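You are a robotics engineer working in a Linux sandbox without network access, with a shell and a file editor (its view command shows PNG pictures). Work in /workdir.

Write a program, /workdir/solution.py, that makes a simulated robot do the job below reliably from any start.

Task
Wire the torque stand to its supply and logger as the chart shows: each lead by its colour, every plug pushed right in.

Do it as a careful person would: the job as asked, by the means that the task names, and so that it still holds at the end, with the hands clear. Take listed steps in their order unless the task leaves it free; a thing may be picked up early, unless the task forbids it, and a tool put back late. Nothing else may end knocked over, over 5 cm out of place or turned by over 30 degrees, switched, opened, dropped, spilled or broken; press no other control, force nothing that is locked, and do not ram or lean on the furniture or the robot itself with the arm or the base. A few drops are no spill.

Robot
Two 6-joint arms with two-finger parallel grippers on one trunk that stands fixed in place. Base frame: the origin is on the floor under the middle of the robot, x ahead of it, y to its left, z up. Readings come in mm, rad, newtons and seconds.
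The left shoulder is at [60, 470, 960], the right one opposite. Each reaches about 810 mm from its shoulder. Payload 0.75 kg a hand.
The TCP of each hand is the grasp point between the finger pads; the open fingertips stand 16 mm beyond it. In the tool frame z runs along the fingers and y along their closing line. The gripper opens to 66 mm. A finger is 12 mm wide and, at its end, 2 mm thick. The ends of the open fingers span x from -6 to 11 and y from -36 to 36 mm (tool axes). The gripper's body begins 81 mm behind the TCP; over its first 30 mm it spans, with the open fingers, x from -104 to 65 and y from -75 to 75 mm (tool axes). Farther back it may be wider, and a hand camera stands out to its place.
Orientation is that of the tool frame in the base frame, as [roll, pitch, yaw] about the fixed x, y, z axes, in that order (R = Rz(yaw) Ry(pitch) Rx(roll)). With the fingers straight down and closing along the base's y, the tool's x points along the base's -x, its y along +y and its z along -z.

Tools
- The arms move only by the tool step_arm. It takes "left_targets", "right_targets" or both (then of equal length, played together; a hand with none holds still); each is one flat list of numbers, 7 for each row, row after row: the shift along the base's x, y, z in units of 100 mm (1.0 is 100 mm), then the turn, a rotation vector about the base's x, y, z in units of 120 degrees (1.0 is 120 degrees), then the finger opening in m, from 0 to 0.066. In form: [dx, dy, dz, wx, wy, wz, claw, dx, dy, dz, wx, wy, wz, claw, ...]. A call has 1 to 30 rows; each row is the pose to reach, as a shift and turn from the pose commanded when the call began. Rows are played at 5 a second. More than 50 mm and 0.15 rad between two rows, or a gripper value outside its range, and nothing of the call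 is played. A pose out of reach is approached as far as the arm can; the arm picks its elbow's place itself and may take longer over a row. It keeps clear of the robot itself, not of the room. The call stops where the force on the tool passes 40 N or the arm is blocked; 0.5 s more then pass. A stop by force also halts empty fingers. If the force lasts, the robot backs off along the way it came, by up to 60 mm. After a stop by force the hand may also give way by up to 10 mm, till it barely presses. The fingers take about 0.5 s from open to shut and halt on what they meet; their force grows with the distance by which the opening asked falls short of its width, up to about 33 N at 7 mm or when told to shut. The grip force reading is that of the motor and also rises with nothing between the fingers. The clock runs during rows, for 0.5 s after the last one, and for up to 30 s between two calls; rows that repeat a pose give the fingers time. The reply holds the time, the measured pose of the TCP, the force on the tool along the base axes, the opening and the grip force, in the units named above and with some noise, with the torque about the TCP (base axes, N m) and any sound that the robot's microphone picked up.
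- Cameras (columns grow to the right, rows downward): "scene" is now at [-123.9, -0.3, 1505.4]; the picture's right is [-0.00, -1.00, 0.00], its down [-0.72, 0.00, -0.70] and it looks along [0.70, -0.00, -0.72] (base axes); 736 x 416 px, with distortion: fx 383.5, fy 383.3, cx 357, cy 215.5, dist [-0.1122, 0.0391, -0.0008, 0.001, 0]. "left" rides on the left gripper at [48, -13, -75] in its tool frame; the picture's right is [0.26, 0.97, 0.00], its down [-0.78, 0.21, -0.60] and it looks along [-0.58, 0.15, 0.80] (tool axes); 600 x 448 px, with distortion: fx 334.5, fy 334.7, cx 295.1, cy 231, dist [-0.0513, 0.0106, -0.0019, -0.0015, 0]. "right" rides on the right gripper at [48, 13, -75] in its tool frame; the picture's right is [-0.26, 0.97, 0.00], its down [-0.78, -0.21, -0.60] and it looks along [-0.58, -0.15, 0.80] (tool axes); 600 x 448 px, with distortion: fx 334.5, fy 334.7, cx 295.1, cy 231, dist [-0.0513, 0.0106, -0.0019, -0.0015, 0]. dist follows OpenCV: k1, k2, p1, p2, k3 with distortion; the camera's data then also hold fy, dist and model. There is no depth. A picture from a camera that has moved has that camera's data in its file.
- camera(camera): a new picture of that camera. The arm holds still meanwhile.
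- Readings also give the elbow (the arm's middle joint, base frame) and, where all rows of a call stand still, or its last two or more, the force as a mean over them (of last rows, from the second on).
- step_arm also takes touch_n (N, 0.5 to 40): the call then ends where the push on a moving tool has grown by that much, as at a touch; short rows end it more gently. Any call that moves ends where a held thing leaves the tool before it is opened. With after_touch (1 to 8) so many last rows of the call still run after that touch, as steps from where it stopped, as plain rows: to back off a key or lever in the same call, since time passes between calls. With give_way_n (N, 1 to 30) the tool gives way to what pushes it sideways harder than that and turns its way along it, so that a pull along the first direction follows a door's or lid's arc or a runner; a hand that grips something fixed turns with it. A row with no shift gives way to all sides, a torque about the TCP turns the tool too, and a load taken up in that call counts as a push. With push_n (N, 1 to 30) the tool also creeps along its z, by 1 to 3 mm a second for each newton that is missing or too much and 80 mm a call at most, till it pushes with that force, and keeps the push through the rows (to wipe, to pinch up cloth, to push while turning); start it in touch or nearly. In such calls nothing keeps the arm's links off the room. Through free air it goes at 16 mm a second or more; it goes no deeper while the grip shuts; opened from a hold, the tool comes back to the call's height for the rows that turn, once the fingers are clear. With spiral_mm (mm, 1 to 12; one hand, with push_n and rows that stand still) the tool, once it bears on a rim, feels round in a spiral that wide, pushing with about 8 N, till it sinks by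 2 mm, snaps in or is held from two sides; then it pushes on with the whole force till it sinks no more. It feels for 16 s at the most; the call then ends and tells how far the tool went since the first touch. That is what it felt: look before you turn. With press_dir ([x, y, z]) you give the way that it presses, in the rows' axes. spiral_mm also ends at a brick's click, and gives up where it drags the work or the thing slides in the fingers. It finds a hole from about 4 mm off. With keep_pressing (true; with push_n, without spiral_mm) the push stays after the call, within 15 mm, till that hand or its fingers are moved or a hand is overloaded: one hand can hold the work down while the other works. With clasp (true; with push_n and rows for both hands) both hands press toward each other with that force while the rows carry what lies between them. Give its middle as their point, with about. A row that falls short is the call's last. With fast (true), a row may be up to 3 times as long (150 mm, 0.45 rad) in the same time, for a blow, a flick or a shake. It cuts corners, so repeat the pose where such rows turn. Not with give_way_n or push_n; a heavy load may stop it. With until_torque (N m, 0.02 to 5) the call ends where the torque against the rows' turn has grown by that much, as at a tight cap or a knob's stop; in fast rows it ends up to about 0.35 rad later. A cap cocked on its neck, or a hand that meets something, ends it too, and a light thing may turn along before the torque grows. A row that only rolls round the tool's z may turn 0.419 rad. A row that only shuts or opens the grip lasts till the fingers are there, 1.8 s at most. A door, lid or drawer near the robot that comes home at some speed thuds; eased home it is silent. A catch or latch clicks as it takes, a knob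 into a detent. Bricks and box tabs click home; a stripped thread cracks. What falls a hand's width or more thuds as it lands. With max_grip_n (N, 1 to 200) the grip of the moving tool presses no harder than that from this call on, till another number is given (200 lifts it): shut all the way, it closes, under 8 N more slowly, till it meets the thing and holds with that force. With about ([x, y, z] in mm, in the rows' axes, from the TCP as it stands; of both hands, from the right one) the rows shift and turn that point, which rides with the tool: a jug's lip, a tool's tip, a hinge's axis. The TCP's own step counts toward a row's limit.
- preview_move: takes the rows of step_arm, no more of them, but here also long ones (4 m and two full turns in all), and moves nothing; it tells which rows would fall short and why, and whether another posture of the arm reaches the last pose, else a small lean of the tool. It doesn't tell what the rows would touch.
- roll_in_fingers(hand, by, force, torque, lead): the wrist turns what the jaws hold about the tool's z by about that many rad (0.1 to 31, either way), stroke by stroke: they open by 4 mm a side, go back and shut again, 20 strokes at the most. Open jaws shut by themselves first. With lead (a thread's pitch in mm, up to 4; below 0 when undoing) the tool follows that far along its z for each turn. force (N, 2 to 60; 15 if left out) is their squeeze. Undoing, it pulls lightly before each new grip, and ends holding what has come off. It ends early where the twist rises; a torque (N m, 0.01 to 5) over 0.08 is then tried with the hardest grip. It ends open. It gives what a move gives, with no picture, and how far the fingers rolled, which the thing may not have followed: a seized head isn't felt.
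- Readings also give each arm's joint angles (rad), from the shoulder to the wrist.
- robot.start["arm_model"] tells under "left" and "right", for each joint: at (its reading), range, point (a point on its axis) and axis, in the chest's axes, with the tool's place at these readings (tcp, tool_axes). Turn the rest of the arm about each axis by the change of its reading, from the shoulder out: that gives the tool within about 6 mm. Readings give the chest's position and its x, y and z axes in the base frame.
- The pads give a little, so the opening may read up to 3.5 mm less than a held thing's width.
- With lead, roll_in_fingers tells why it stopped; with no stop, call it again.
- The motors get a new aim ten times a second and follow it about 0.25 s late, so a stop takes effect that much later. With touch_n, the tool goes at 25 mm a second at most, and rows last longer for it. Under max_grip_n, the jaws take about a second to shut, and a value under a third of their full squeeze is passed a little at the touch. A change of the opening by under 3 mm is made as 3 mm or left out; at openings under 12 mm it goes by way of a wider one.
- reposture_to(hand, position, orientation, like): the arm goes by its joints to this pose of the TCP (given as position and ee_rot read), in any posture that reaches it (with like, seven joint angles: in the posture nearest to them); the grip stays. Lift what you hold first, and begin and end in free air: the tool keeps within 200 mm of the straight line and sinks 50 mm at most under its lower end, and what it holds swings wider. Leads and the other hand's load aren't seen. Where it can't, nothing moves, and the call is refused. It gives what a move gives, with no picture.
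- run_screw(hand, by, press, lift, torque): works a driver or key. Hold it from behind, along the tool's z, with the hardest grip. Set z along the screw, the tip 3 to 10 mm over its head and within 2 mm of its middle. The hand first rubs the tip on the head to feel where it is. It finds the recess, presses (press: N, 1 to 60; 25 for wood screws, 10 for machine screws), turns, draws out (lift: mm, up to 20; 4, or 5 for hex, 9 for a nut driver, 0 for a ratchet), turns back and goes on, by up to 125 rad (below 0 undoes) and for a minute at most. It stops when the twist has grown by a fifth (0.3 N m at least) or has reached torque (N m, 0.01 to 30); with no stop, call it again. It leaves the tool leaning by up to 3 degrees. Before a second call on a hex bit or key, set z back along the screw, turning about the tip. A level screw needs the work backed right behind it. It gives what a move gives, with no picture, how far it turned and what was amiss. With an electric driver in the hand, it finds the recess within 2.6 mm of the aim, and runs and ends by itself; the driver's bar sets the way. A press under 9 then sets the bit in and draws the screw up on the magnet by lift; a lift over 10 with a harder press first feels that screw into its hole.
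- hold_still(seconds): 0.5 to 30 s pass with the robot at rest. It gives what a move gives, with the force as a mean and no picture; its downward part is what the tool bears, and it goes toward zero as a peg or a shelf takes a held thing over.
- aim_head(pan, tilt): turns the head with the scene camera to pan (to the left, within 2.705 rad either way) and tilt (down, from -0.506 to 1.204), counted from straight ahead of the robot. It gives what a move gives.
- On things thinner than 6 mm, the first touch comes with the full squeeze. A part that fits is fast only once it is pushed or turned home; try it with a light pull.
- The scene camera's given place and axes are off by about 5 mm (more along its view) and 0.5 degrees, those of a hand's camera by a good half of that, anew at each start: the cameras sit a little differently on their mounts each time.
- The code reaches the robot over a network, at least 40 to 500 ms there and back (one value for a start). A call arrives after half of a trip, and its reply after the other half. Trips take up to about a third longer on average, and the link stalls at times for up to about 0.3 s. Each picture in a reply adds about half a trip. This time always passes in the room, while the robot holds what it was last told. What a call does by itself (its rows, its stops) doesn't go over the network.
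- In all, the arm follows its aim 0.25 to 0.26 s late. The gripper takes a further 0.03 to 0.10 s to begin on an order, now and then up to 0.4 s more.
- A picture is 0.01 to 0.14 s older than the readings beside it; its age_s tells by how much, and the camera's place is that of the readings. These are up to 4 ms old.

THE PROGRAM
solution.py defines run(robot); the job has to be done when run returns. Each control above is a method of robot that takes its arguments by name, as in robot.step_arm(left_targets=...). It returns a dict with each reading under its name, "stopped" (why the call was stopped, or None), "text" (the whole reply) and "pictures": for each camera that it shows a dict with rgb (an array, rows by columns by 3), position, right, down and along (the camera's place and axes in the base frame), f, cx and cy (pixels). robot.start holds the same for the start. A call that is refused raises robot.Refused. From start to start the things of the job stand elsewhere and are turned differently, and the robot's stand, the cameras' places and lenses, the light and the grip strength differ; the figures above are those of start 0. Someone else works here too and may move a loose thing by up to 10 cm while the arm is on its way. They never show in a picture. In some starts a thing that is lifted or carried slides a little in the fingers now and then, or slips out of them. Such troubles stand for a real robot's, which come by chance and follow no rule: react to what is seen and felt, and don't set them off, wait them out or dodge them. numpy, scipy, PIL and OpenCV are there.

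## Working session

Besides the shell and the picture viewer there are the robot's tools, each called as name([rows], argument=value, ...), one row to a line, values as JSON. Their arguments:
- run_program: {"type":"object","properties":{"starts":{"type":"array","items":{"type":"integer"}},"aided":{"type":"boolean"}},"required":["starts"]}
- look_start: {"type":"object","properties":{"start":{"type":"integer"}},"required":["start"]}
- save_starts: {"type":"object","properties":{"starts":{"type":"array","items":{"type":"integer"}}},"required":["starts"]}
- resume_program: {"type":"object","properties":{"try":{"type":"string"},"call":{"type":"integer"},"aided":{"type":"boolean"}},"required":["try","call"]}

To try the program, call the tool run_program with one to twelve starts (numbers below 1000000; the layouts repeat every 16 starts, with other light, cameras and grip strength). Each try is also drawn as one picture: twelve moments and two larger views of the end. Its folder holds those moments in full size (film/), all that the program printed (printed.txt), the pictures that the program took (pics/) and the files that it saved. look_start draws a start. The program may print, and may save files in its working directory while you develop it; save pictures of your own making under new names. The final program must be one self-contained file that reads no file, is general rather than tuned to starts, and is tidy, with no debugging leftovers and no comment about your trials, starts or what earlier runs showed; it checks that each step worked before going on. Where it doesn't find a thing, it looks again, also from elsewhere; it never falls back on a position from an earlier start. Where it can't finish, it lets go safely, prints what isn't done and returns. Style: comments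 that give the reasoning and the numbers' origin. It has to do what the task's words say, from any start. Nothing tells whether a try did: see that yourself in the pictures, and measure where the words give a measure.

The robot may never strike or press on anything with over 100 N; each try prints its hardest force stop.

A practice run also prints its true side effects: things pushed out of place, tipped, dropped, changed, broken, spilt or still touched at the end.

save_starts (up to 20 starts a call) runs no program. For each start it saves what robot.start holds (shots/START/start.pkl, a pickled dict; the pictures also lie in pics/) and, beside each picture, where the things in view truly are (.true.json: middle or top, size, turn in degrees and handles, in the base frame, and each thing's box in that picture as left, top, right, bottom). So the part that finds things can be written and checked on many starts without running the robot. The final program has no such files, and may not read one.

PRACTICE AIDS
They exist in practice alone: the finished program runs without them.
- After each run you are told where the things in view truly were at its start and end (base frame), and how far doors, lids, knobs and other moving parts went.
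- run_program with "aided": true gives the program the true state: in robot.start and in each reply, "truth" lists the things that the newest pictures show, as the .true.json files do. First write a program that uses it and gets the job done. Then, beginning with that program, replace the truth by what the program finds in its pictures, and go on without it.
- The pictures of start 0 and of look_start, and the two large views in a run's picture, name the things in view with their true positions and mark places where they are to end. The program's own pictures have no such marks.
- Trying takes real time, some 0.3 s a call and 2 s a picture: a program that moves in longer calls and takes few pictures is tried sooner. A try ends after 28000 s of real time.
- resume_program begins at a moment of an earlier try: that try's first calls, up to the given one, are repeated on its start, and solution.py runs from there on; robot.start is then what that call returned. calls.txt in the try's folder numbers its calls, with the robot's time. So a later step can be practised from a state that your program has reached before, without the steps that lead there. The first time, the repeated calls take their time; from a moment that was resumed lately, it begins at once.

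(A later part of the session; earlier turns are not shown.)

```bash
cd /workdir; cat src/50_calib.py; sed -n '/def find_row/,$p' src/40_boxes.py
```

```text
# ---------------------------------------------------------------- calibration

# What the calibrated readings still miss from one posture to the next, as shifts and turns of the hand.
POSE_NOISE = np.array([0.4, 0.4, 0.4, 0.003, 0.003, 0.003])
PIXEL_NOISE = 0.2


class Calibration:
    """Finds the joints' zero errors, the cameras' mounts and the boxes' poses together, from views of the panels."""

    # How far each may be off: per arm six joints, the camera's shift and its turn, after the robot's
    # description; the row's x, y, z and yaw from the head's view; and each box's x, y and yaw in the row.
    SPREAD = np.r_[([0.04] * 6 + [5] * 3 + [0.007] * 3) * 2, [12, 12, 1.5, 0.02], [1, 1, 0.003] * 3]

    def __init__(self, arms, row):
        self.arms, self.first_row = arms, row
        self.sightings = []
        self.values = np.zeros(len(self.SPREAD))
        self.room = Room(self.unpack(self.values)[1])

    def unpack(self, values):
        values = values * self.SPREAD
        arms = {arm: (part[:6], arm.given_mount @ nudge(part[6:]))
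                for arm, part in zip(self.arms, values[:24].reshape(2, 12))}
        row = self.first_row @ flat_pose(*values[24:28])
        boxes = [row @ flat_pose(x, box.place + y, 0, yaw)
                 for box, (x, y, yaw) in zip(BOXES, values[28:].reshape(3, 3))]
        return arms, boxes

    def add(self, view, reach):
        """Take in the panels that a picture shows; tells which they are."""
        marks = dark_marks(view)
        found = {i: match for i, (box, pose) in enumerate(zip(BOXES, self.room.boxes))
                 if (match := match_panel(view, marks, box, pose, reach)) is not None}
        if found:
            # All marks of a view share the error of its pose, so that part of their misfit counts less.
            points = np.vstack([self.room.boxes[i](local) for i, (local, _) in found.items()])
            hand = view.arm.grip(view.q)
            spread = np.array([(view.project(points, hand @ nudge(six) @ hand.inverse() @ view.pose)
                                - view.project(points)).ravel() for six in np.diag(POSE_NOISE)])
            covariance = spread.T @ spread + PIXEL_NOISE ** 2 * np.eye(points.size // 3 * 2)
            self.sightings.append((view, found, np.linalg.inv(np.linalg.cholesky(covariance))))
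            self.solve()
        return list(found)

    def misfits(self, values):
        arms, boxes = self.unpack(values)
        out = []
        for view, found, whiten in self.sightings:
            zero, mount = arms[view.arm]
            pose = view.arm.chain.pose(view.q + zero) @ mount
            out.append(whiten @ np.concatenate([(view.project(boxes[i](local), pose) - pixels).ravel()
                                                for i, (local, pixels) in found.items()]))
        return out

    def solve(self):
        self.values = least_squares(lambda values: np.concatenate(self.misfits(values) + [values]),
                                    self.values, max_nfev=8).x
        arms, self.room.boxes = self.unpack(self.values)
        for arm, (zero, mount) in arms.items():
            arm.zero, arm.mount = zero, mount


def calibrate(arm, calibration):
    """Show the stand and the arm's own box to its camera from postures that differ as much as possible."""
    room = calibration.room
    # Where to aim: a box and a spot left of its middle (mirrored for the right arm), yaw, tilt and roll.
    aims = list(product(((1 - arm.side, 25), (1 - arm.side, -25), (1, 55), (1, 15)),
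                        (0.0, -0.45, -0.9, 0.45), (0.8, 0.55, 0.3), (0.0, -0.4, 0.4)))

    def postures(distance, margin):
        for (box, spot), yaw, tilt, roll in aims:
            aim = room.boxes[box] @ flat_pose(0, spot * arm.side, 40 + margin / 2, yaw * arm.side)
            grip = aim @ Pose((-distance, 0, 0), hand_axes(tilt, roll * arm.side))
            if room.clearance(grip(hand_points(66))) > margin:
                q = arm.joints_for(grip)
                if q is not None and arm.chain.room(q) > 0.1:
                    yield q

    tried, good = [], 0
    while good < 11 and len(tried) < 20:
        # Until two views have told where the panel is, the hand may be 25 mm from where it is thought.
        rough = good < 2
        choice = list(postures(125, 50) if rough else postures((60, 95)[good % 2], 20))
        if not choice:
            break
        # The three big joints turn through smaller angles than the wrist, so they count more.
        q = max(choice, key=lambda q: min((norm((q - old) * [4, 4, 4, 1, 2, 1]) for old in tried), default=0))
        tried.append(q)
        try:
            travel(arm, q, room, 30 if rough else 10, 25)
        except Trouble:
            continue
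        good += bool(calibration.add(arm.look(), 45 if rough else 20))
    return good

def find_row(view):
    """The pose of the row of boxes (that of the stand) from the head's picture, to about a centimetre, or None."""
    light = cv2.GaussianBlur(np.sqrt(view.rgb.min(2)), (0, 0), 0.8)
    patterns = [box_pattern(box) + [0, box.place, 0, 0] for box in BOXES]

    def match(pattern, places, yaw):
        points = np.c_[places, np.full(len(places), BENCH_HEIGHT)][:, None] + pattern[:, :3] @ turn(Z * yaw).T
        seen = np.nan_to_num(view.sample(view.project(points), light))
        seen -= seen.mean(1, keepdims=True)
        wanted = pattern[:, 3] - pattern[:, 3].mean()
        return seen @ wanted / (norm(wanted) * np.sqrt((seen ** 2).sum(1) + len(wanted)))

    # First coarsely over all that the arms could reach, then finely round the best place.
    place, yaw = np.array([520.0, 0.0]), 0.0
    for places, yaws in ((grid(np.arange(-180, 181, 8), np.arange(-240, 241, 12)), np.arange(-0.4, 0.41, 0.025)),
                         (grid(np.arange(-12, 13, 1), np.arange(-16, 17, 1)), np.arange(-0.03, 0.031, 0.005))):
        score = np.array([np.mean([match(pattern, place + places, yaw + more) for pattern in patterns], 0)
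                          for more in yaws])
        a, b = np.unravel_index(score.argmax(), score.shape)
        place, yaw = place + places[b], yaw + yaws[a]
    return flat_pose(*place, BENCH_HEIGHT, yaw) if score.max() > 0.6 else None


def dark_marks(view):
    """The centroids of small dark marks on a light, colourless ground: letters and sockets."""
    grey = view.rgb.mean(2)
    disk = cv2.getStructuringElement(cv2.MORPH_ELLIPSE, (25, 25))
    ground = cv2.blur(cv2.morphologyEx(cv2.GaussianBlur(grey, (0, 0), 1), cv2.MORPH_CLOSE, disk), (5, 5))
    ink = np.clip((0.85 - grey / (ground + 1)) / 0.5, 0, 1)
    dark = grey < 0.6 * cv2.dilate(ground, np.ones((5, 5)))
    _, labels, stats, _ = cv2.connectedComponentsWithStats(dark.astype(np.uint8))
    marks = []
    for label, (x, y, w, h, area) in enumerate(stats):
        if not 8 <= area <= 1500 or max(w, h) > 70 or min(x, y, grey.shape[1] - x - w, grey.shape[0] - y - h) < 4:
            continue
        window = np.s_[y - 4:y + h + 4, x - 4:x + w + 4]
        own = (labels[window] == label).astype(np.uint8)
        near, wide = (cv2.dilate(own, np.ones((size, size))) > 0 for size in (3, 7))
        ring = view.rgb[window][wide & ~near & (labels[window] == 0)]
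        if len(ring) < 5:
            continue
        around = np.median(ring, 0)
        if around.min() < 40 or around.min() < 0.7 * around.max():
            continue
        weight = ink[window] * near + 1e-9
        rows, columns = np.mgrid[window]
        marks.append((np.average(columns, weights=weight), np.average(rows, weights=weight)))
    return np.array(marks).reshape(-1, 2)


def match_panel(view, marks, box, pose, reach):
    """Which of a panel's marks lie where in the picture, if the panel is within `reach` of `pose`; or None."""
    if len(marks) < 8:
        return None
    local = pose.inverse()
    eye, rays = local(view.pose.p), view.rays(marks) @ local.R.T
    flat = (eye - rays * (eye[0] / np.maximum(rays[:, :1], 1e-3)))[:, 1:] * [-1, 1] - [0, SOCKET_HEIGHT]
    tree = cKDTree(flat)
    # Every pairing of a seen mark with a known one votes for a shift, at several turns, sizes and shears.
    middle, best = box.marks.mean(0), (0,)
    for angle in np.arange(-0.1, 0.11, 0.02):
        for size in np.arange(0.88, 1.13, 0.02):
            for shear in (-0.07, 0.0, 0.07):
                known = middle + (box.marks - middle) @ (size * np.array([[1, angle], [shear - angle, 1]]))
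                shifts = (flat[:, None] - known).reshape(-1, 2)
                shifts = shifts[np.abs(shifts).max(1) < reach]
                if len(shifts) > 6:
                    votes = np.maximum(0, 1 - ((shifts[:, None] - shifts) ** 2).sum(2) / 6).sum(1)
                    if votes.max() > best[0]:
                        best = (votes.max(), known + shifts[votes.argmax()])
    if best[0] < 5.5:
        return None
    distance, index = tree.query(best[1])
    good, points, six = distance < 2, pose(panel_points(box.marks)), np.zeros(6)
    for gate in (3.0, 1.5, 0.7):
        six = robust_fit(lambda six: np.r_[
            (view.project(points[good], view.pose @ nudge(six)) - marks[index[good]]).ravel(),
            six / [50, 50, 50, 0.25, 0.25, 0.25]], six, gate / 2)
        distance, index = cKDTree(marks).query(view.project(points, view.pose @ nudge(six)))
        good = distance < gate
        if good.sum() < 8:
            return None
    return panel_points(box.marks)[good], marks[index[good]]
```

```bash
cd /workdir; wc -l src/*; cat src/10_head* src/20_geom* src/30_arm*
```

```text
   65 src/10_head.py
  185 src/20_geom.py
  165 src/30_arm.py
  114 src/40_boxes.py
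   93 src/45_clear.py
   97 src/50_calib.py
  312 src/70_plugs.py
   63 src/75_cords.py
  103 src/80_plan.py
  343 src/85_hand.py
  340 src/90_job.py
 1880 total
"""Wire the torque stand to its supply and logger.

The arms' readings are degrees off, and a socket is less than a millimetre wider than its pin. So the
program first calibrates both arms on the lettering of the three panels, and then steers every grasp
and every insertion by what the hand's camera sees. Lengths are in mm, angles in rad, forces in N.
"""
from collections import namedtuple
from functools import partial
from itertools import product

import cv2
import numpy as np
from scipy.optimize import least_squares
from scipy.sparse.csgraph import dijkstra
from scipy.spatial import cKDTree
from scipy.spatial.transform import Rotation

# ---------------------------------------------------------------- the things of the job

BENCH_HEIGHT = 740.0        # nominal; the calibration measures it
BENCH_FRONT = 215.0         # from its front edge to the panels
BENCH_SIDE = 645.0          # from either side edge to the stand's middle
SOCKET_HEIGHT = 42.0        # above the bench

# A box's frame stands on the bench under the middle of its panel: x into the box, y left, z up.
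# `place` is how far left of the stand it is. `marks` are the centroids of its sockets and letters as
# (right, up from the sockets), surveyed from close pictures to about 0.1 mm.
Box = namedtuple("Box", "name place half_width height marks")
BOXES = (
    Box("SUPPLY", 260.0, 100.0, 113.0, np.array([
        (-60.0, 0.0), (0.0, 0.0), (60.0, 0.0), (-75.53, 20.06), (-64.89, 19.69), (-55.32, 21.39),
        (-43.21, 19.51), (-15.47, 20.07), (-4.85, 19.7), (4.73, 21.41), (16.86, 19.87), (52.01, 20.04),
        (60.61, 19.99), (68.47, 19.96), (14.24, 52.21), (26.92, 51.9), (62.07, 50.74)])),
    Box("STAND", 0.0, 113.0, 75.0, np.array([
        (-81.0, 0.0), (-27.0, 0.0), (27.0, 0.0), (81.0, 0.0), (-97.08, 20.18), (-88.1, 20.1),
        (-80.28, 21.21), (-72.78, 20.09), (-64.55, 20.39), (-43.74, 20.07), (-35.26, 20.38), (-26.77, 19.77),
        (-18.92, 20.07), (-10.88, 20.08), (7.81, 22.02), (14.96, 21.02), (22.62, 21.3), (30.99, 20.33),
        (38.66, 20.74), (45.58, 21.0), (64.41, 20.05), (72.05, 20.9), (79.93, 20.08), (88.08, 20.09),
        (96.93, 20.12)])),
    Box("LOGGER", -260.0, 100.0, 113.0, np.array([
        (-60.0, 0.0), (0.0, 0.0), (60.0, 0.0), (-72.05, 20.08), (-60.92, 20.08), (-47.5, 19.57),
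        (-12.0, 20.1), (-0.81, 20.09), (12.61, 19.92), (48.07, 20.1), (59.27, 20.1), (73.08, 20.03),
        (7.71, 50.76), (22.37, 52.33), (36.39, 52.16), (50.73, 52.15), (63.59, 52.31), (76.94, 52.79)])),
)
BOX_DEPTH = 150.0

# Each socket as its box and its number among that box's marks.
SOCKETS = {
    "SUPPLY OUT 1": (0, 0), "SUPPLY OUT 2": (0, 1), "SUPPLY MON": (0, 2),
    "STAND MOTOR": (1, 0), "STAND BRAKE": (1, 1), "STAND TORQUE": (1, 2), "STAND SPEED": (1, 3),
    "LOGGER CH 1": (2, 0), "LOGGER CH 2": (2, 1), "LOGGER CH 3": (2, 2),
}

CHART = {
    "red": ("SUPPLY OUT 1", "STAND MOTOR"),
    "blue": ("SUPPLY OUT 2", "STAND BRAKE"),
    "black": ("SUPPLY MON", "LOGGER CH 1"),
    "yellow": ("STAND SPEED", "LOGGER CH 2"),
    "white": ("STAND TORQUE", "LOGGER CH 3"),
}


class Trouble(Exception):
    """A step did not work out; the job goes on from a fresh look."""


# ---------------------------------------------------------------- geometry

X, Y, Z = np.eye(3)


def turn(vector):
    """The rotation matrix of a rotation vector."""
    return cv2.Rodrigues(np.asarray(vector, float))[0]


def turn_vector(matrix):
    return Rotation.from_matrix(matrix).as_rotvec()


def nearest_rotation(columns):
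    u, _, v = np.linalg.svd(np.array(columns, float).T)
    return u @ v


def norm(vector):
    return float(np.linalg.norm(vector))


def wrap(angle):
    return (angle + np.pi) % (2 * np.pi) - np.pi


class Pose:
    """A place and its axes. `a @ b` chains two poses, and `a(points)` takes points out of a's frame."""

    def __init__(self, p=(0, 0, 0), R=np.eye(3)):
        self.p, self.R = np.array(p, float), R

    def __matmul__(self, other):
        return Pose(self(other.p), self.R @ other.R)

    def __call__(self, points):
        return np.asarray(points, float) @ self.R.T + self.p

    def inverse(self):
        return Pose(-self.p @ self.R, self.R.T)

    def shifted(self, by):
        return Pose(self.p + by, self.R)

    @property
    def yaw(self):
        return float(np.arctan2(self.R[1, 0], self.R[0, 0]))


def nudge(six):
    """A small pose from three shifts and a rotation vector."""
    return Pose(six[:3], turn(six[3:]))


def flat_pose(x, y, z, yaw):
    return Pose((x, y, z), turn(Z * yaw))


def hand_axes(tilt, roll=0.0):
    """Fingers down and tilted forward to +x, the camera behind them; then rolled about x."""
    return turn(X * roll) @ turn(-Y * tilt) @ np.diag([-1.0, 1.0, -1.0])


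def robust_fit(residuals, start, scale):
    return least_squares(residuals, start, loss="cauchy", f_scale=scale, max_nfev=25).x


class View:
    """A picture with its lens and the pose of its camera (x right, y down, z along the view)."""

    def __init__(self, picture):
        self.rgb = np.asarray(picture["rgb"], np.float32)
        self.pose = Pose(picture["position"], nearest_rotation([picture[k] for k in ("right", "down", "along")]))
        self.focal = np.array([picture["f"], picture.get("fy", picture["f"])], float)
        self.centre = np.array([picture["cx"], picture["cy"]], float)
        self.dist = np.array(picture.get("dist", np.zeros(5)), float)

    def project(self, points, pose=None):
        pose = pose or self.pose
        local = (np.asarray(points, float) - pose.p) @ pose.R
        # Far outside the picture the lens polynomial means nothing, so points there are held at bay.
        x, y = (np.clip(local[..., i] / np.maximum(local[..., 2], 1.0), -2.0, 2.0) for i in (0, 1))
        k1, k2, p1, p2, k3 = self.dist
        r2 = x * x + y * y
        near = np.minimum(r2, 2.5)
        gain = 1 + near * (k1 + near * (k2 + near * k3))
        return np.stack([x * gain + 2 * p1 * x * y + p2 * (r2 + 2 * x * x),
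                         y * gain + 2 * p2 * x * y + p1 * (r2 + 2 * y * y)], -1) * self.focal + self.centre

    def rays(self, pixels):
        matrix = np.array([[self.focal[0], 0, self.centre[0]], [0, self.focal[1], self.centre[1]], [0, 0, 1]])
        flat = cv2.undistortPointsIter(np.asarray(pixels, float).reshape(-1, 1, 2), matrix, self.dist,
                                       None, None, (cv2.TERM_CRITERIA_COUNT, 20, 0)).reshape(-1, 2)
        return np.c_[flat, np.ones(len(flat))] @ self.pose.R.T

    def sample(self, pixels, image=None):
        """The values of the picture, or of an image like it, at places between the pixels; nan outside it."""
        image = self.rgb if image is None else image
        flat = np.float32(pixels).reshape(1, -1, 2)
        parts = [cv2.remap(image, part, None, cv2.INTER_LINEAR, borderValue=(np.nan,) * 3)
                 for part in np.array_split(flat, flat.shape[1] // 30000 + 1, axis=1)]     # OpenCV's size limit
        return np.concatenate(parts, axis=1).reshape(np.shape(pixels)[:-1] + image.shape[2:])


class Chain:
    """The six joints of one arm, from the model that the robot gives."""

    USED = [0, 1, 3, 4, 5, 6]       # the model's third joint is a dummy

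    def __init__(self, start, hand):
        model = start["arm_model"][hand]
        chest = Pose(start["chest position"], nearest_rotation(start["chest axes"]))
        self.at = np.array(model["at"])[self.USED]
        self.range = np.array(model["range"])[self.USED]
        self.points = chest(np.array(model["point"])[self.USED])
        axes = np.array(model["axis"])[self.USED] @ chest.R.T
        self.axes = axes / np.linalg.norm(axes, axis=1, keepdims=True)
        self.tool = chest @ Pose(model["tcp"], nearest_rotation(model["tool_axes"]))

    def links(self, q):
        """How each link has moved from the model's posture."""
        moved, out = Pose(), []
        for axis, point, angle in zip(self.axes, self.points, q - self.at):
            R = turn(axis * angle)
            moved = moved @ Pose(point - R @ point, R)
            out.append(moved)
        return out

    def pose(self, q):
        return self.links(q)[-1] @ self.tool

    def jacobian(self, q):
        """The tool's pose and how it shifts and turns with each joint."""
        links = self.links(q)
        tool = links[-1] @ self.tool
        axes = np.array([link.R @ axis for link, axis in zip(links, self.axes)])
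        points = np.array([link(point) for link, point in zip(links, self.points)])
        return tool, np.vstack([np.cross(axes, tool.p - points).T, axes.T])

    def solve(self, goal, q):
        """The joints nearest to q that give the pose, or None."""
        weight = np.array([1, 1, 1, 200, 200, 200.0])       # a turn counts as at the hand's length
        for _ in range(40):
            tool, J = self.jacobian(q)
            error = weight * np.r_[goal.p - tool.p, turn_vector(goal.R @ tool.R.T)]
            if norm(error) < 0.02:
                return q
            J = weight[:, None] * J
            step = np.linalg.solve(J.T @ J + 0.05 * np.eye(6), J.T @ error)
            q = q + step * min(1.0, 0.4 / np.abs(step).max())
        return None

    def posture(self, goal):
        """The joints for a pose with the elbow up and the wrist bent downward, or None.

        All work is done in this one family of postures, so no move has to cross the straight wrist.
        """
        wrist = goal.p - goal.R[:, 2] * norm(self.tool.p - self.points[4])
        reach = wrist - self.points[1]
        if norm(reach) > norm(self.points[2] - self.points[1]) + norm(self.points[4] - self.points[2]) - 8:
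            return None
        q = np.array([0, 0.4, 1.8, 0, 0.8, 0])
        ahead = self.links(q)[3](self.points[4]) - self.points[1]
        q[0] = self.axes[0, 2] * wrap(np.arctan2(reach[1], reach[0]) - np.arctan2(ahead[1], ahead[0]))
        q[5] = q[0]
        q = self.solve(goal, q)
        if q is None:
            return None
        if q[4] < 0:
            q = q * [1, 1, 1, 1, -1, 1] + [0, 0, 0, np.pi, 0, np.pi]
        return self.solve(goal, wrap(q))

    def lever(self, q):
        """How far the forearm's middle is out in front of the shoulder's axis."""
        links = self.links(q)
        middle = (links[2](self.points[2]) + links[4](self.points[4])) / 2
        return np.cross(middle - links[1](self.points[1]), links[1].R @ self.axes[1])[2]

    def room(self, q):
        """How far a posture is inside the joints' ranges and from a straight wrist or elbow."""
        return float(np.min(np.r_[q - self.range[:, 0] - 0.1, self.range[:, 1] - q - 0.1,
                                  q[2] - 0.45, 2.5 - abs(q[3]), q[4] - 0.12]))


# ---------------------------------------------------------------- the arms

OPEN = 0.066                # finger openings, in m as the robot takes them
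SHUT = 0.0

# Friction holds a joint until its command is this far past it: the first row for moving backward, the second
# for moving forward. At the shoulder both grow with the weight's lever, in mm. Fitted to the readings of free moves.
SLACK = np.array([[-2.6, -12.9, -12.4, -2.5, -3.2, -2.0], [2.6, 5.4, 2.0, 1.5, 2.8, 3.0]]) / 1000
SLACK_BY_LEVER = np.outer([-95.0, -28.6], np.eye(6)[1]) / 1e6
STIFFNESS = np.array([150, 310, 390, 70, 165, 70]) * 1000.0         # N mm per rad beyond that, from pushes on a panel


class Arm:
    """One arm, steered by its joints. Its `grip` frame has the tool's axes and lies between the fingertips' ends."""

    def __init__(self, robot, hand):
        self.robot, self.hand = robot, hand
        self.side = 1 if hand == "left" else -1
        self.chain = Chain(robot.start, hand)
        self.claw = OPEN
        self.load = None            # the pose of a held plug in the grip frame
        self.sounds = ""
        self.take_in(robot.start)
        self.command = self.read_pose
        self.slack_error = np.zeros((2, 6))         # learnt from this arm's own moves
        self.given_mount = self.read_pose.inverse() @ View(robot.start["pictures"][hand]).pose
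        # What the calibration finds: the joints' zero errors, the camera's place and the fingertips' place.
        self.zero = np.zeros(6)
        self.mount = self.given_mount
        self.tips = Pose((4.0, 0.0, 16.0))

    def take_in(self, reply):
        hand = self.hand
        self.reply = reply
        self.read_pose = Pose(reply[hand + "_position"], Rotation.from_euler("xyz", reply[hand + "_ee_rot"]).as_matrix())
        # The pose is given more finely than the joint angles, so these are worked out from it.
        coarse = np.array(reply[hand + "_joint angles"])[Chain.USED]
        fine = self.chain.solve(self.read_pose, coarse)
        self.q = fine if fine is not None and np.abs(fine - coarse).max() < 0.03 else coarse
        self.width = reply[hand + "_width"]
        self.sounds += reply.get("heard", "")
        self.force = np.array(reply.get(hand + "_mean force", reply[hand + "_ft_force"]), float)

    def grip(self, q=None):
        return self.chain.pose((self.q if q is None else q) + self.zero) @ self.tips

    def joints_for(self, grip, near=None):
        """The joint readings at which the fingertips truly have this pose, or None."""
        tool = grip @ self.tips.inverse()
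        q = self.chain.posture(tool) if near is None else self.chain.solve(tool, near + self.zero)
        return None if q is None or self.chain.room(q - self.zero) < 0 else q - self.zero

    def look(self):
        """A picture from the hand, with the calibrated pose of its camera."""
        view = View(self.robot.camera(camera=self.hand)["pictures"][self.hand])
        q = self.chain.solve(view.pose @ self.given_mount.inverse(), self.q)
        view.arm, view.width, view.q = self, self.width, self.q if q is None else q
        view.pose = self.chain.pose(view.q + self.zero) @ self.mount
        return view

    def play(self, commands, rest=2, **options):
        """Send joint commands as rows of step_arm; `rest` rows more let the arm settle and average the force."""
        poses = [self.chain.pose(q) for q in commands] or [self.command]
        poses += poses[-1:] * rest
        while poses:
            # A row may be 50 mm and 0.15 rad long, and a call 30 rows.
            batch, last = [], self.command
            while poses and len(batch) < 30:
                shift, rotation = poses[0].p - last.p, turn_vector(poses[0].R @ last.R.T)
                part = min(1.0, 48 / (norm(shift) + 1e-9), 0.14 / (norm(rotation) + 1e-9))
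                last = poses.pop(0) if part == 1 else Pose(last.p + part * shift, turn(part * rotation) @ last.R)
                batch.append(last)
            rows = [np.r_[(pose.p - self.command.p) / 100, turn_vector(pose.R @ self.command.R.T) / np.radians(120),
                          self.claw] for pose in batch]
            targets = [round(float(value), 7) for value in np.concatenate(rows)]
            self.take_in(self.robot.step_arm(**{self.hand + "_targets": targets}, **options))
            if self.reply["stopped"] or "out of reach" in self.reply["text"]:
                # The robot has then put its command where it holds the hand still.
                self.command = self.chain.pose(self.q + self.lead(self.q, 0))
                return False
            self.command = last
        return True

    def lead(self, q, way):
        """How far a command has to lead each joint: `way` is 1 to move it forward, -1 backward and 0 to leave it be."""
        backward, forward = SLACK + SLACK_BY_LEVER * self.chain.lever(q) + self.slack_error
        return (forward + backward + way * (forward - backward)) / 2

    def move(self, path, learn=0.15, **options):
        """Go through joint postures. `learn` is the share of the last one's error that goes into the known slack."""
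        commands, before = [], self.q
        for q in path:
            way = np.clip((q - before) / 0.0007, -1, 1)
            count = int(np.ceil(max(np.abs(q - before).max() / 0.1, 1e-6)))
            commands += [part + self.lead(part, way) for part in np.linspace(before, q, count + 1)[1:]]
            before = q
        began = path[-2] if len(path) > 1 else self.q
        if not self.play(commands, **options):
            raise Trouble(f"the {self.hand} arm was stopped: {self.reply['stopped'] or 'out of reach'}")
        # A joint that has moved freely rests at the edge of its slack, which shows where that edge is.
        moved = (np.abs(way) == 1) & ((self.q - began) * way > 0.002)
        self.slack_error += learn * np.clip(path[-1] - self.q, -0.008, 0.008) * moved * [way < 0, way > 0]
        self.slack_error = np.clip(self.slack_error, -0.008, 0.008)

    def line(self, goal, start=None, step=20.0):
        """The postures along a straight line to a pose of the grip."""
        q = self.q if start is None else start
        here = self.grip(q)
        rotation = turn_vector(goal.R @ here.R.T)
        count = int(np.ceil(max(norm(goal.p - here.p) / step, norm(rotation) / 0.15, 1e-6)))
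        path = []
        for part in np.arange(1, count + 1) / count:
            q = self.joints_for(Pose(here.p + part * (goal.p - here.p), turn(part * rotation) @ here.R), q)
            if q is None:
                raise Trouble(f"the {self.hand} arm does not reach")
            path.append(q)
        return path

    def slide(self, goal, learn=0.15):
        self.move(self.line(goal), learn)

    def feel(self, goal):
        """Slide slowly, and stop at a touch; tells how far short of the goal the hand is then."""
        try:
            self.move(self.line(goal, step=3.0), 0.0, touch_n=14)
        except Trouble:
            pass
        return norm(self.grip().p - goal.p)

    def press(self, goal, point, force):
        """Hold the grip at a pose while a point that rides with it pushes on something with a force.

        The joints are springs of unlike strength, so a command that simply lies beyond the thing also
        pushes it down. Each joint is therefore wound up by just the torque that this force needs, and by
        the slack in the way that it will move when the thing yields.
        """
        q = self.line(goal)[-1]
        tool, J = self.chain.jacobian(q + self.zero)
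        torques = J.T @ np.r_[force, np.cross(point - tool.p, force)]
        way = np.clip(np.linalg.solve(J, np.r_[force / norm(force), 0, 0, 0]) / 0.0003, -1, 1)
        return self.play([q + torques / STIFFNESS + self.lead(q, way)])

    def relax(self):
        """Put each command in the middle of its slack: the hand then stays put when it lets go."""
        self.play([self.q + self.lead(self.q, 0)])

    def set_claw(self, opening):
        self.claw = opening
        self.play([], rest=4)

    @property
    def parking(self):
        """A posture out to the side and up, clear of the bench and of the head's view."""
        return self.chain.posture(Pose((250, 480 * self.side, 1080), hand_axes(0.0)))

    def settle_command(self):
        """At the parking place: name a pose outright, so that the robot's command is known exactly."""
        q = self.parking
        pose = self.chain.pose(q)
        self.take_in(self.robot.reposture_to(
            hand=self.hand, position=pose.p.tolist(), orientation=Rotation.from_matrix(pose.R).as_euler("xyz").tolist(),
            like=np.insert(q, 2, 0).tolist()))
        self.command = pose
```

```bash
cd /workdir; cat src/45_clear* src/50_calib*
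```

```text
# ---------------------------------------------------------------- keeping clear

# The robot keeps its hands off its base plate and shoulders by its readings, so these are drawn 10 mm larger.
PLATE_FRONT, PLATE_TOP = 183.0, 846.0


def hand_points(opening):
    """Points on the hand's outside, in the grip frame, for a finger opening in mm.

    The figures are those of the robot's description, and for the fingers those of side views from the other hand.
    """
    half = opening / 2
    slabs = [(0, -5, 5, half + 2), (-18, -12, 10, half + 10), (-36, -18, 13, half + 18),           # fingers
             (-70, -29, 22, half + 27),
             (-97, -26, 20, 75), (-127, -26, 20, 75),                                              # rail
             (-82, 28, 52, 36), (-112, 35, 68, 36),                                                # camera
             (-112, -108, -60, 26), (-170, -108, 30, 35)]                                          # bracket
    # No more than 10 mm apart, or a box's corner could come between them.
    return np.array([(x, y, z) for z, x0, x1, wide in slabs
                     for x in np.linspace(x0, x1, (x1 - x0) // 10 + 2) for y in np.linspace(-wide, wide, int(wide / 5) + 2)])


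def block_distance(points, low, high):
    """How far each point is outside a block; below 0 inside it."""
    out = np.maximum(np.subtract(low, points), np.subtract(points, high))
    return np.linalg.norm(np.maximum(out, 0), axis=1) + np.minimum(out.max(1), 0)


class Room:
    """Where the boxes stand and which sockets are filled: all that the hands have to keep clear of."""

    def __init__(self, boxes):
        self.boxes = boxes
        self.filled = {}            # socket: colour

    @property
    def row(self):
        return self.boxes[1]

    @property
    def bench(self):
        return self.row.p[2]

    def socket(self, name):
        box, mark = SOCKETS[name]
        return self.boxes[box] @ Pose(panel_points(BOXES[box].marks[mark])[0])

    def clearance(self, points, but=None):
        """The least distance of some points from the robot's stand, the boxes, the chart and the plugs that are in."""
        mirrored = np.c_[points[:, 0], np.abs(points[:, 1]), points[:, 2]]
        blocks = [(mirrored, (-500, -1, 0), (PLATE_FRONT, 900, PLATE_TOP)), (mirrored, (-500, 370, 0), (165, 570, 1000))]
        for box, pose in zip(BOXES, self.boxes):
            local = pose.inverse()(points)
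            blocks.append((local, (0, -box.half_width, -50), (BOX_DEPTH, box.half_width, box.height)))
            if box.name == "STAND":
                blocks += [(local, (35, -115, -50), (150, 115, 150)), (local, (150, -330, -50), (400, 330, 500))]
        blocks += [(self.socket(name).inverse()(points), (-48, -7, -14), (0, 7, 7)) for name in self.filled if name != but]
        return min(block_distance(*block).min() for block in blocks)


def way_is_clear(arm, postures, room, margin, floor):
    """Whether the hand and its plug keep `margin` from everything and `floor` over the bench between the postures."""
    points = hand_points(max(arm.width, arm.claw * 1000))
    if arm.load is not None:
        points = np.vstack([points, arm.load([(14, 0, 0), (-40, 0, 0)])])
    for a, b in zip(postures, postures[1:]):
        for part in np.linspace(0, 1, int(np.abs(b - a).max() / 0.06) + 3)[1:-1]:
            hand = arm.grip(a + part * (b - a))(points)
            if room.clearance(hand) < margin or hand[:, 2].min() < room.bench + floor:
                return False
    return True


def travel(arm, goal, room, margin=10.0, floor=60.0):
    """Go to a posture by the joints: directly if that is clear, else by places farther back and higher.

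    The usual floor keeps the fingers over the cords that hang from the sockets.
    """

    def withdrawn(q, back, up):
        return arm.joints_for(arm.grip(q).shifted(up * Z - back * room.row.R[:, 0]), q) if back or up else q

    for back, up in ((0, 0), (0, 30), (25, 30), (0, 70), (45, 60), (0, 120), (30, 120), (70, 110), (0, 180), (30, 180)):
        between = [withdrawn(q, back, up) for q in (arm.q, goal)]
        if all(q is not None for q in between) and way_is_clear(arm, between, room, margin, floor):
            return arm.move(between + [goal] if back or up else [goal])
    raise Trouble(f"no clear way for the {arm.hand} arm")


def park(arm, room):
    travel(arm, arm.parking, room)
    arm.settle_command()

# ---------------------------------------------------------------- calibration

# What the calibrated readings still miss from one posture to the next, as shifts and turns of the hand.
POSE_NOISE = np.array([0.4, 0.4, 0.4, 0.003, 0.003, 0.003])
PIXEL_NOISE = 0.2


class Calibration:
    """Finds the joints' zero errors, the cameras' mounts and the boxes' poses together, from views of the panels."""

    # How far each may be off: per arm six joints, the camera's shift and its turn, after the robot's
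    # description; the row's x, y, z and yaw from the head's view; and each box's x, y and yaw in the row.
    SPREAD = np.r_[([0.04] * 6 + [5] * 3 + [0.007] * 3) * 2, [12, 12, 1.5, 0.02], [1, 1, 0.003] * 3]

    def __init__(self, arms, row):
        self.arms, self.first_row = arms, row
        self.sightings = []
        self.values = np.zeros(len(self.SPREAD))
        self.room = Room(self.unpack(self.values)[1])

    def unpack(self, values):
        values = values * self.SPREAD
        arms = {arm: (part[:6], arm.given_mount @ nudge(part[6:]))
                for arm, part in zip(self.arms, values[:24].reshape(2, 12))}
        row = self.first_row @ flat_pose(*values[24:28])
        boxes = [row @ flat_pose(x, box.place + y, 0, yaw)
                 for box, (x, y, yaw) in zip(BOXES, values[28:].reshape(3, 3))]
        return arms, boxes

    def add(self, view, reach):
        """Take in the panels that a picture shows; tells which they are."""
        marks = dark_marks(view)
        found = {i: match for i, (box, pose) in enumerate(zip(BOXES, self.room.boxes))
                 if (match := match_panel(view, marks, box, pose, reach)) is not None}
        if found:
            # All marks of a view share the error of its pose, so that part of their misfit counts less.
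            points = np.vstack([self.room.boxes[i](local) for i, (local, _) in found.items()])
            hand = view.arm.grip(view.q)
            spread = np.array([(view.project(points, hand @ nudge(six) @ hand.inverse() @ view.pose)
                                - view.project(points)).ravel() for six in np.diag(POSE_NOISE)])
            covariance = spread.T @ spread + PIXEL_NOISE ** 2 * np.eye(points.size // 3 * 2)
            self.sightings.append((view, found, np.linalg.inv(np.linalg.cholesky(covariance))))
            self.solve()
        return list(found)

    def misfits(self, values):
        arms, boxes = self.unpack(values)
        out = []
        for view, found, whiten in self.sightings:
            zero, mount = arms[view.arm]
            pose = view.arm.chain.pose(view.q + zero) @ mount
            out.append(whiten @ np.concatenate([(view.project(boxes[i](local), pose) - pixels).ravel()
                                                for i, (local, pixels) in found.items()]))
        return out

    def solve(self):
        self.values = least_squares(lambda values: np.concatenate(self.misfits(values) + [values]),
                                    self.values, max_nfev=8).x
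        arms, self.room.boxes = self.unpack(self.values)
        for arm, (zero, mount) in arms.items():
            arm.zero, arm.mount = zero, mount


def calibrate(arm, calibration):
    """Show the stand and the arm's own box to its camera from postures that differ as much as possible."""
    room = calibration.room
    # Where to aim: a box and a spot left of its middle (mirrored for the right arm), yaw, tilt and roll.
    aims = list(product(((1 - arm.side, 25), (1 - arm.side, -25), (1, 55), (1, 15)),
                        (0.0, -0.45, -0.9, 0.45), (0.8, 0.55, 0.3), (0.0, -0.4, 0.4)))

    def postures(distance, margin):
        for (box, spot), yaw, tilt, roll in aims:
            aim = room.boxes[box] @ flat_pose(0, spot * arm.side, 40 + margin / 2, yaw * arm.side)
            grip = aim @ Pose((-distance, 0, 0), hand_axes(tilt, roll * arm.side))
            if room.clearance(grip(hand_points(66))) > margin:
                q = arm.joints_for(grip)
                if q is not None and arm.chain.room(q) > 0.1:
                    yield q

    tried, good = [], 0
    while good < 11 and len(tried) < 20:
        # Until two views have told where the panel is, the hand may be 25 mm from where it is thought.
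        rough = good < 2
        choice = list(postures(125, 50) if rough else postures((60, 95)[good % 2], 20))
        if not choice:
            break
        # The three big joints turn through smaller angles than the wrist, so they count more.
        q = max(choice, key=lambda q: min((norm((q - old) * [4, 4, 4, 1, 2, 1]) for old in tried), default=0))
        tried.append(q)
        try:
            travel(arm, q, room, 30 if rough else 10, 25)
        except Trouble:
            continue
        good += bool(calibration.add(arm.look(), 45 if rough else 20))
    return good
```

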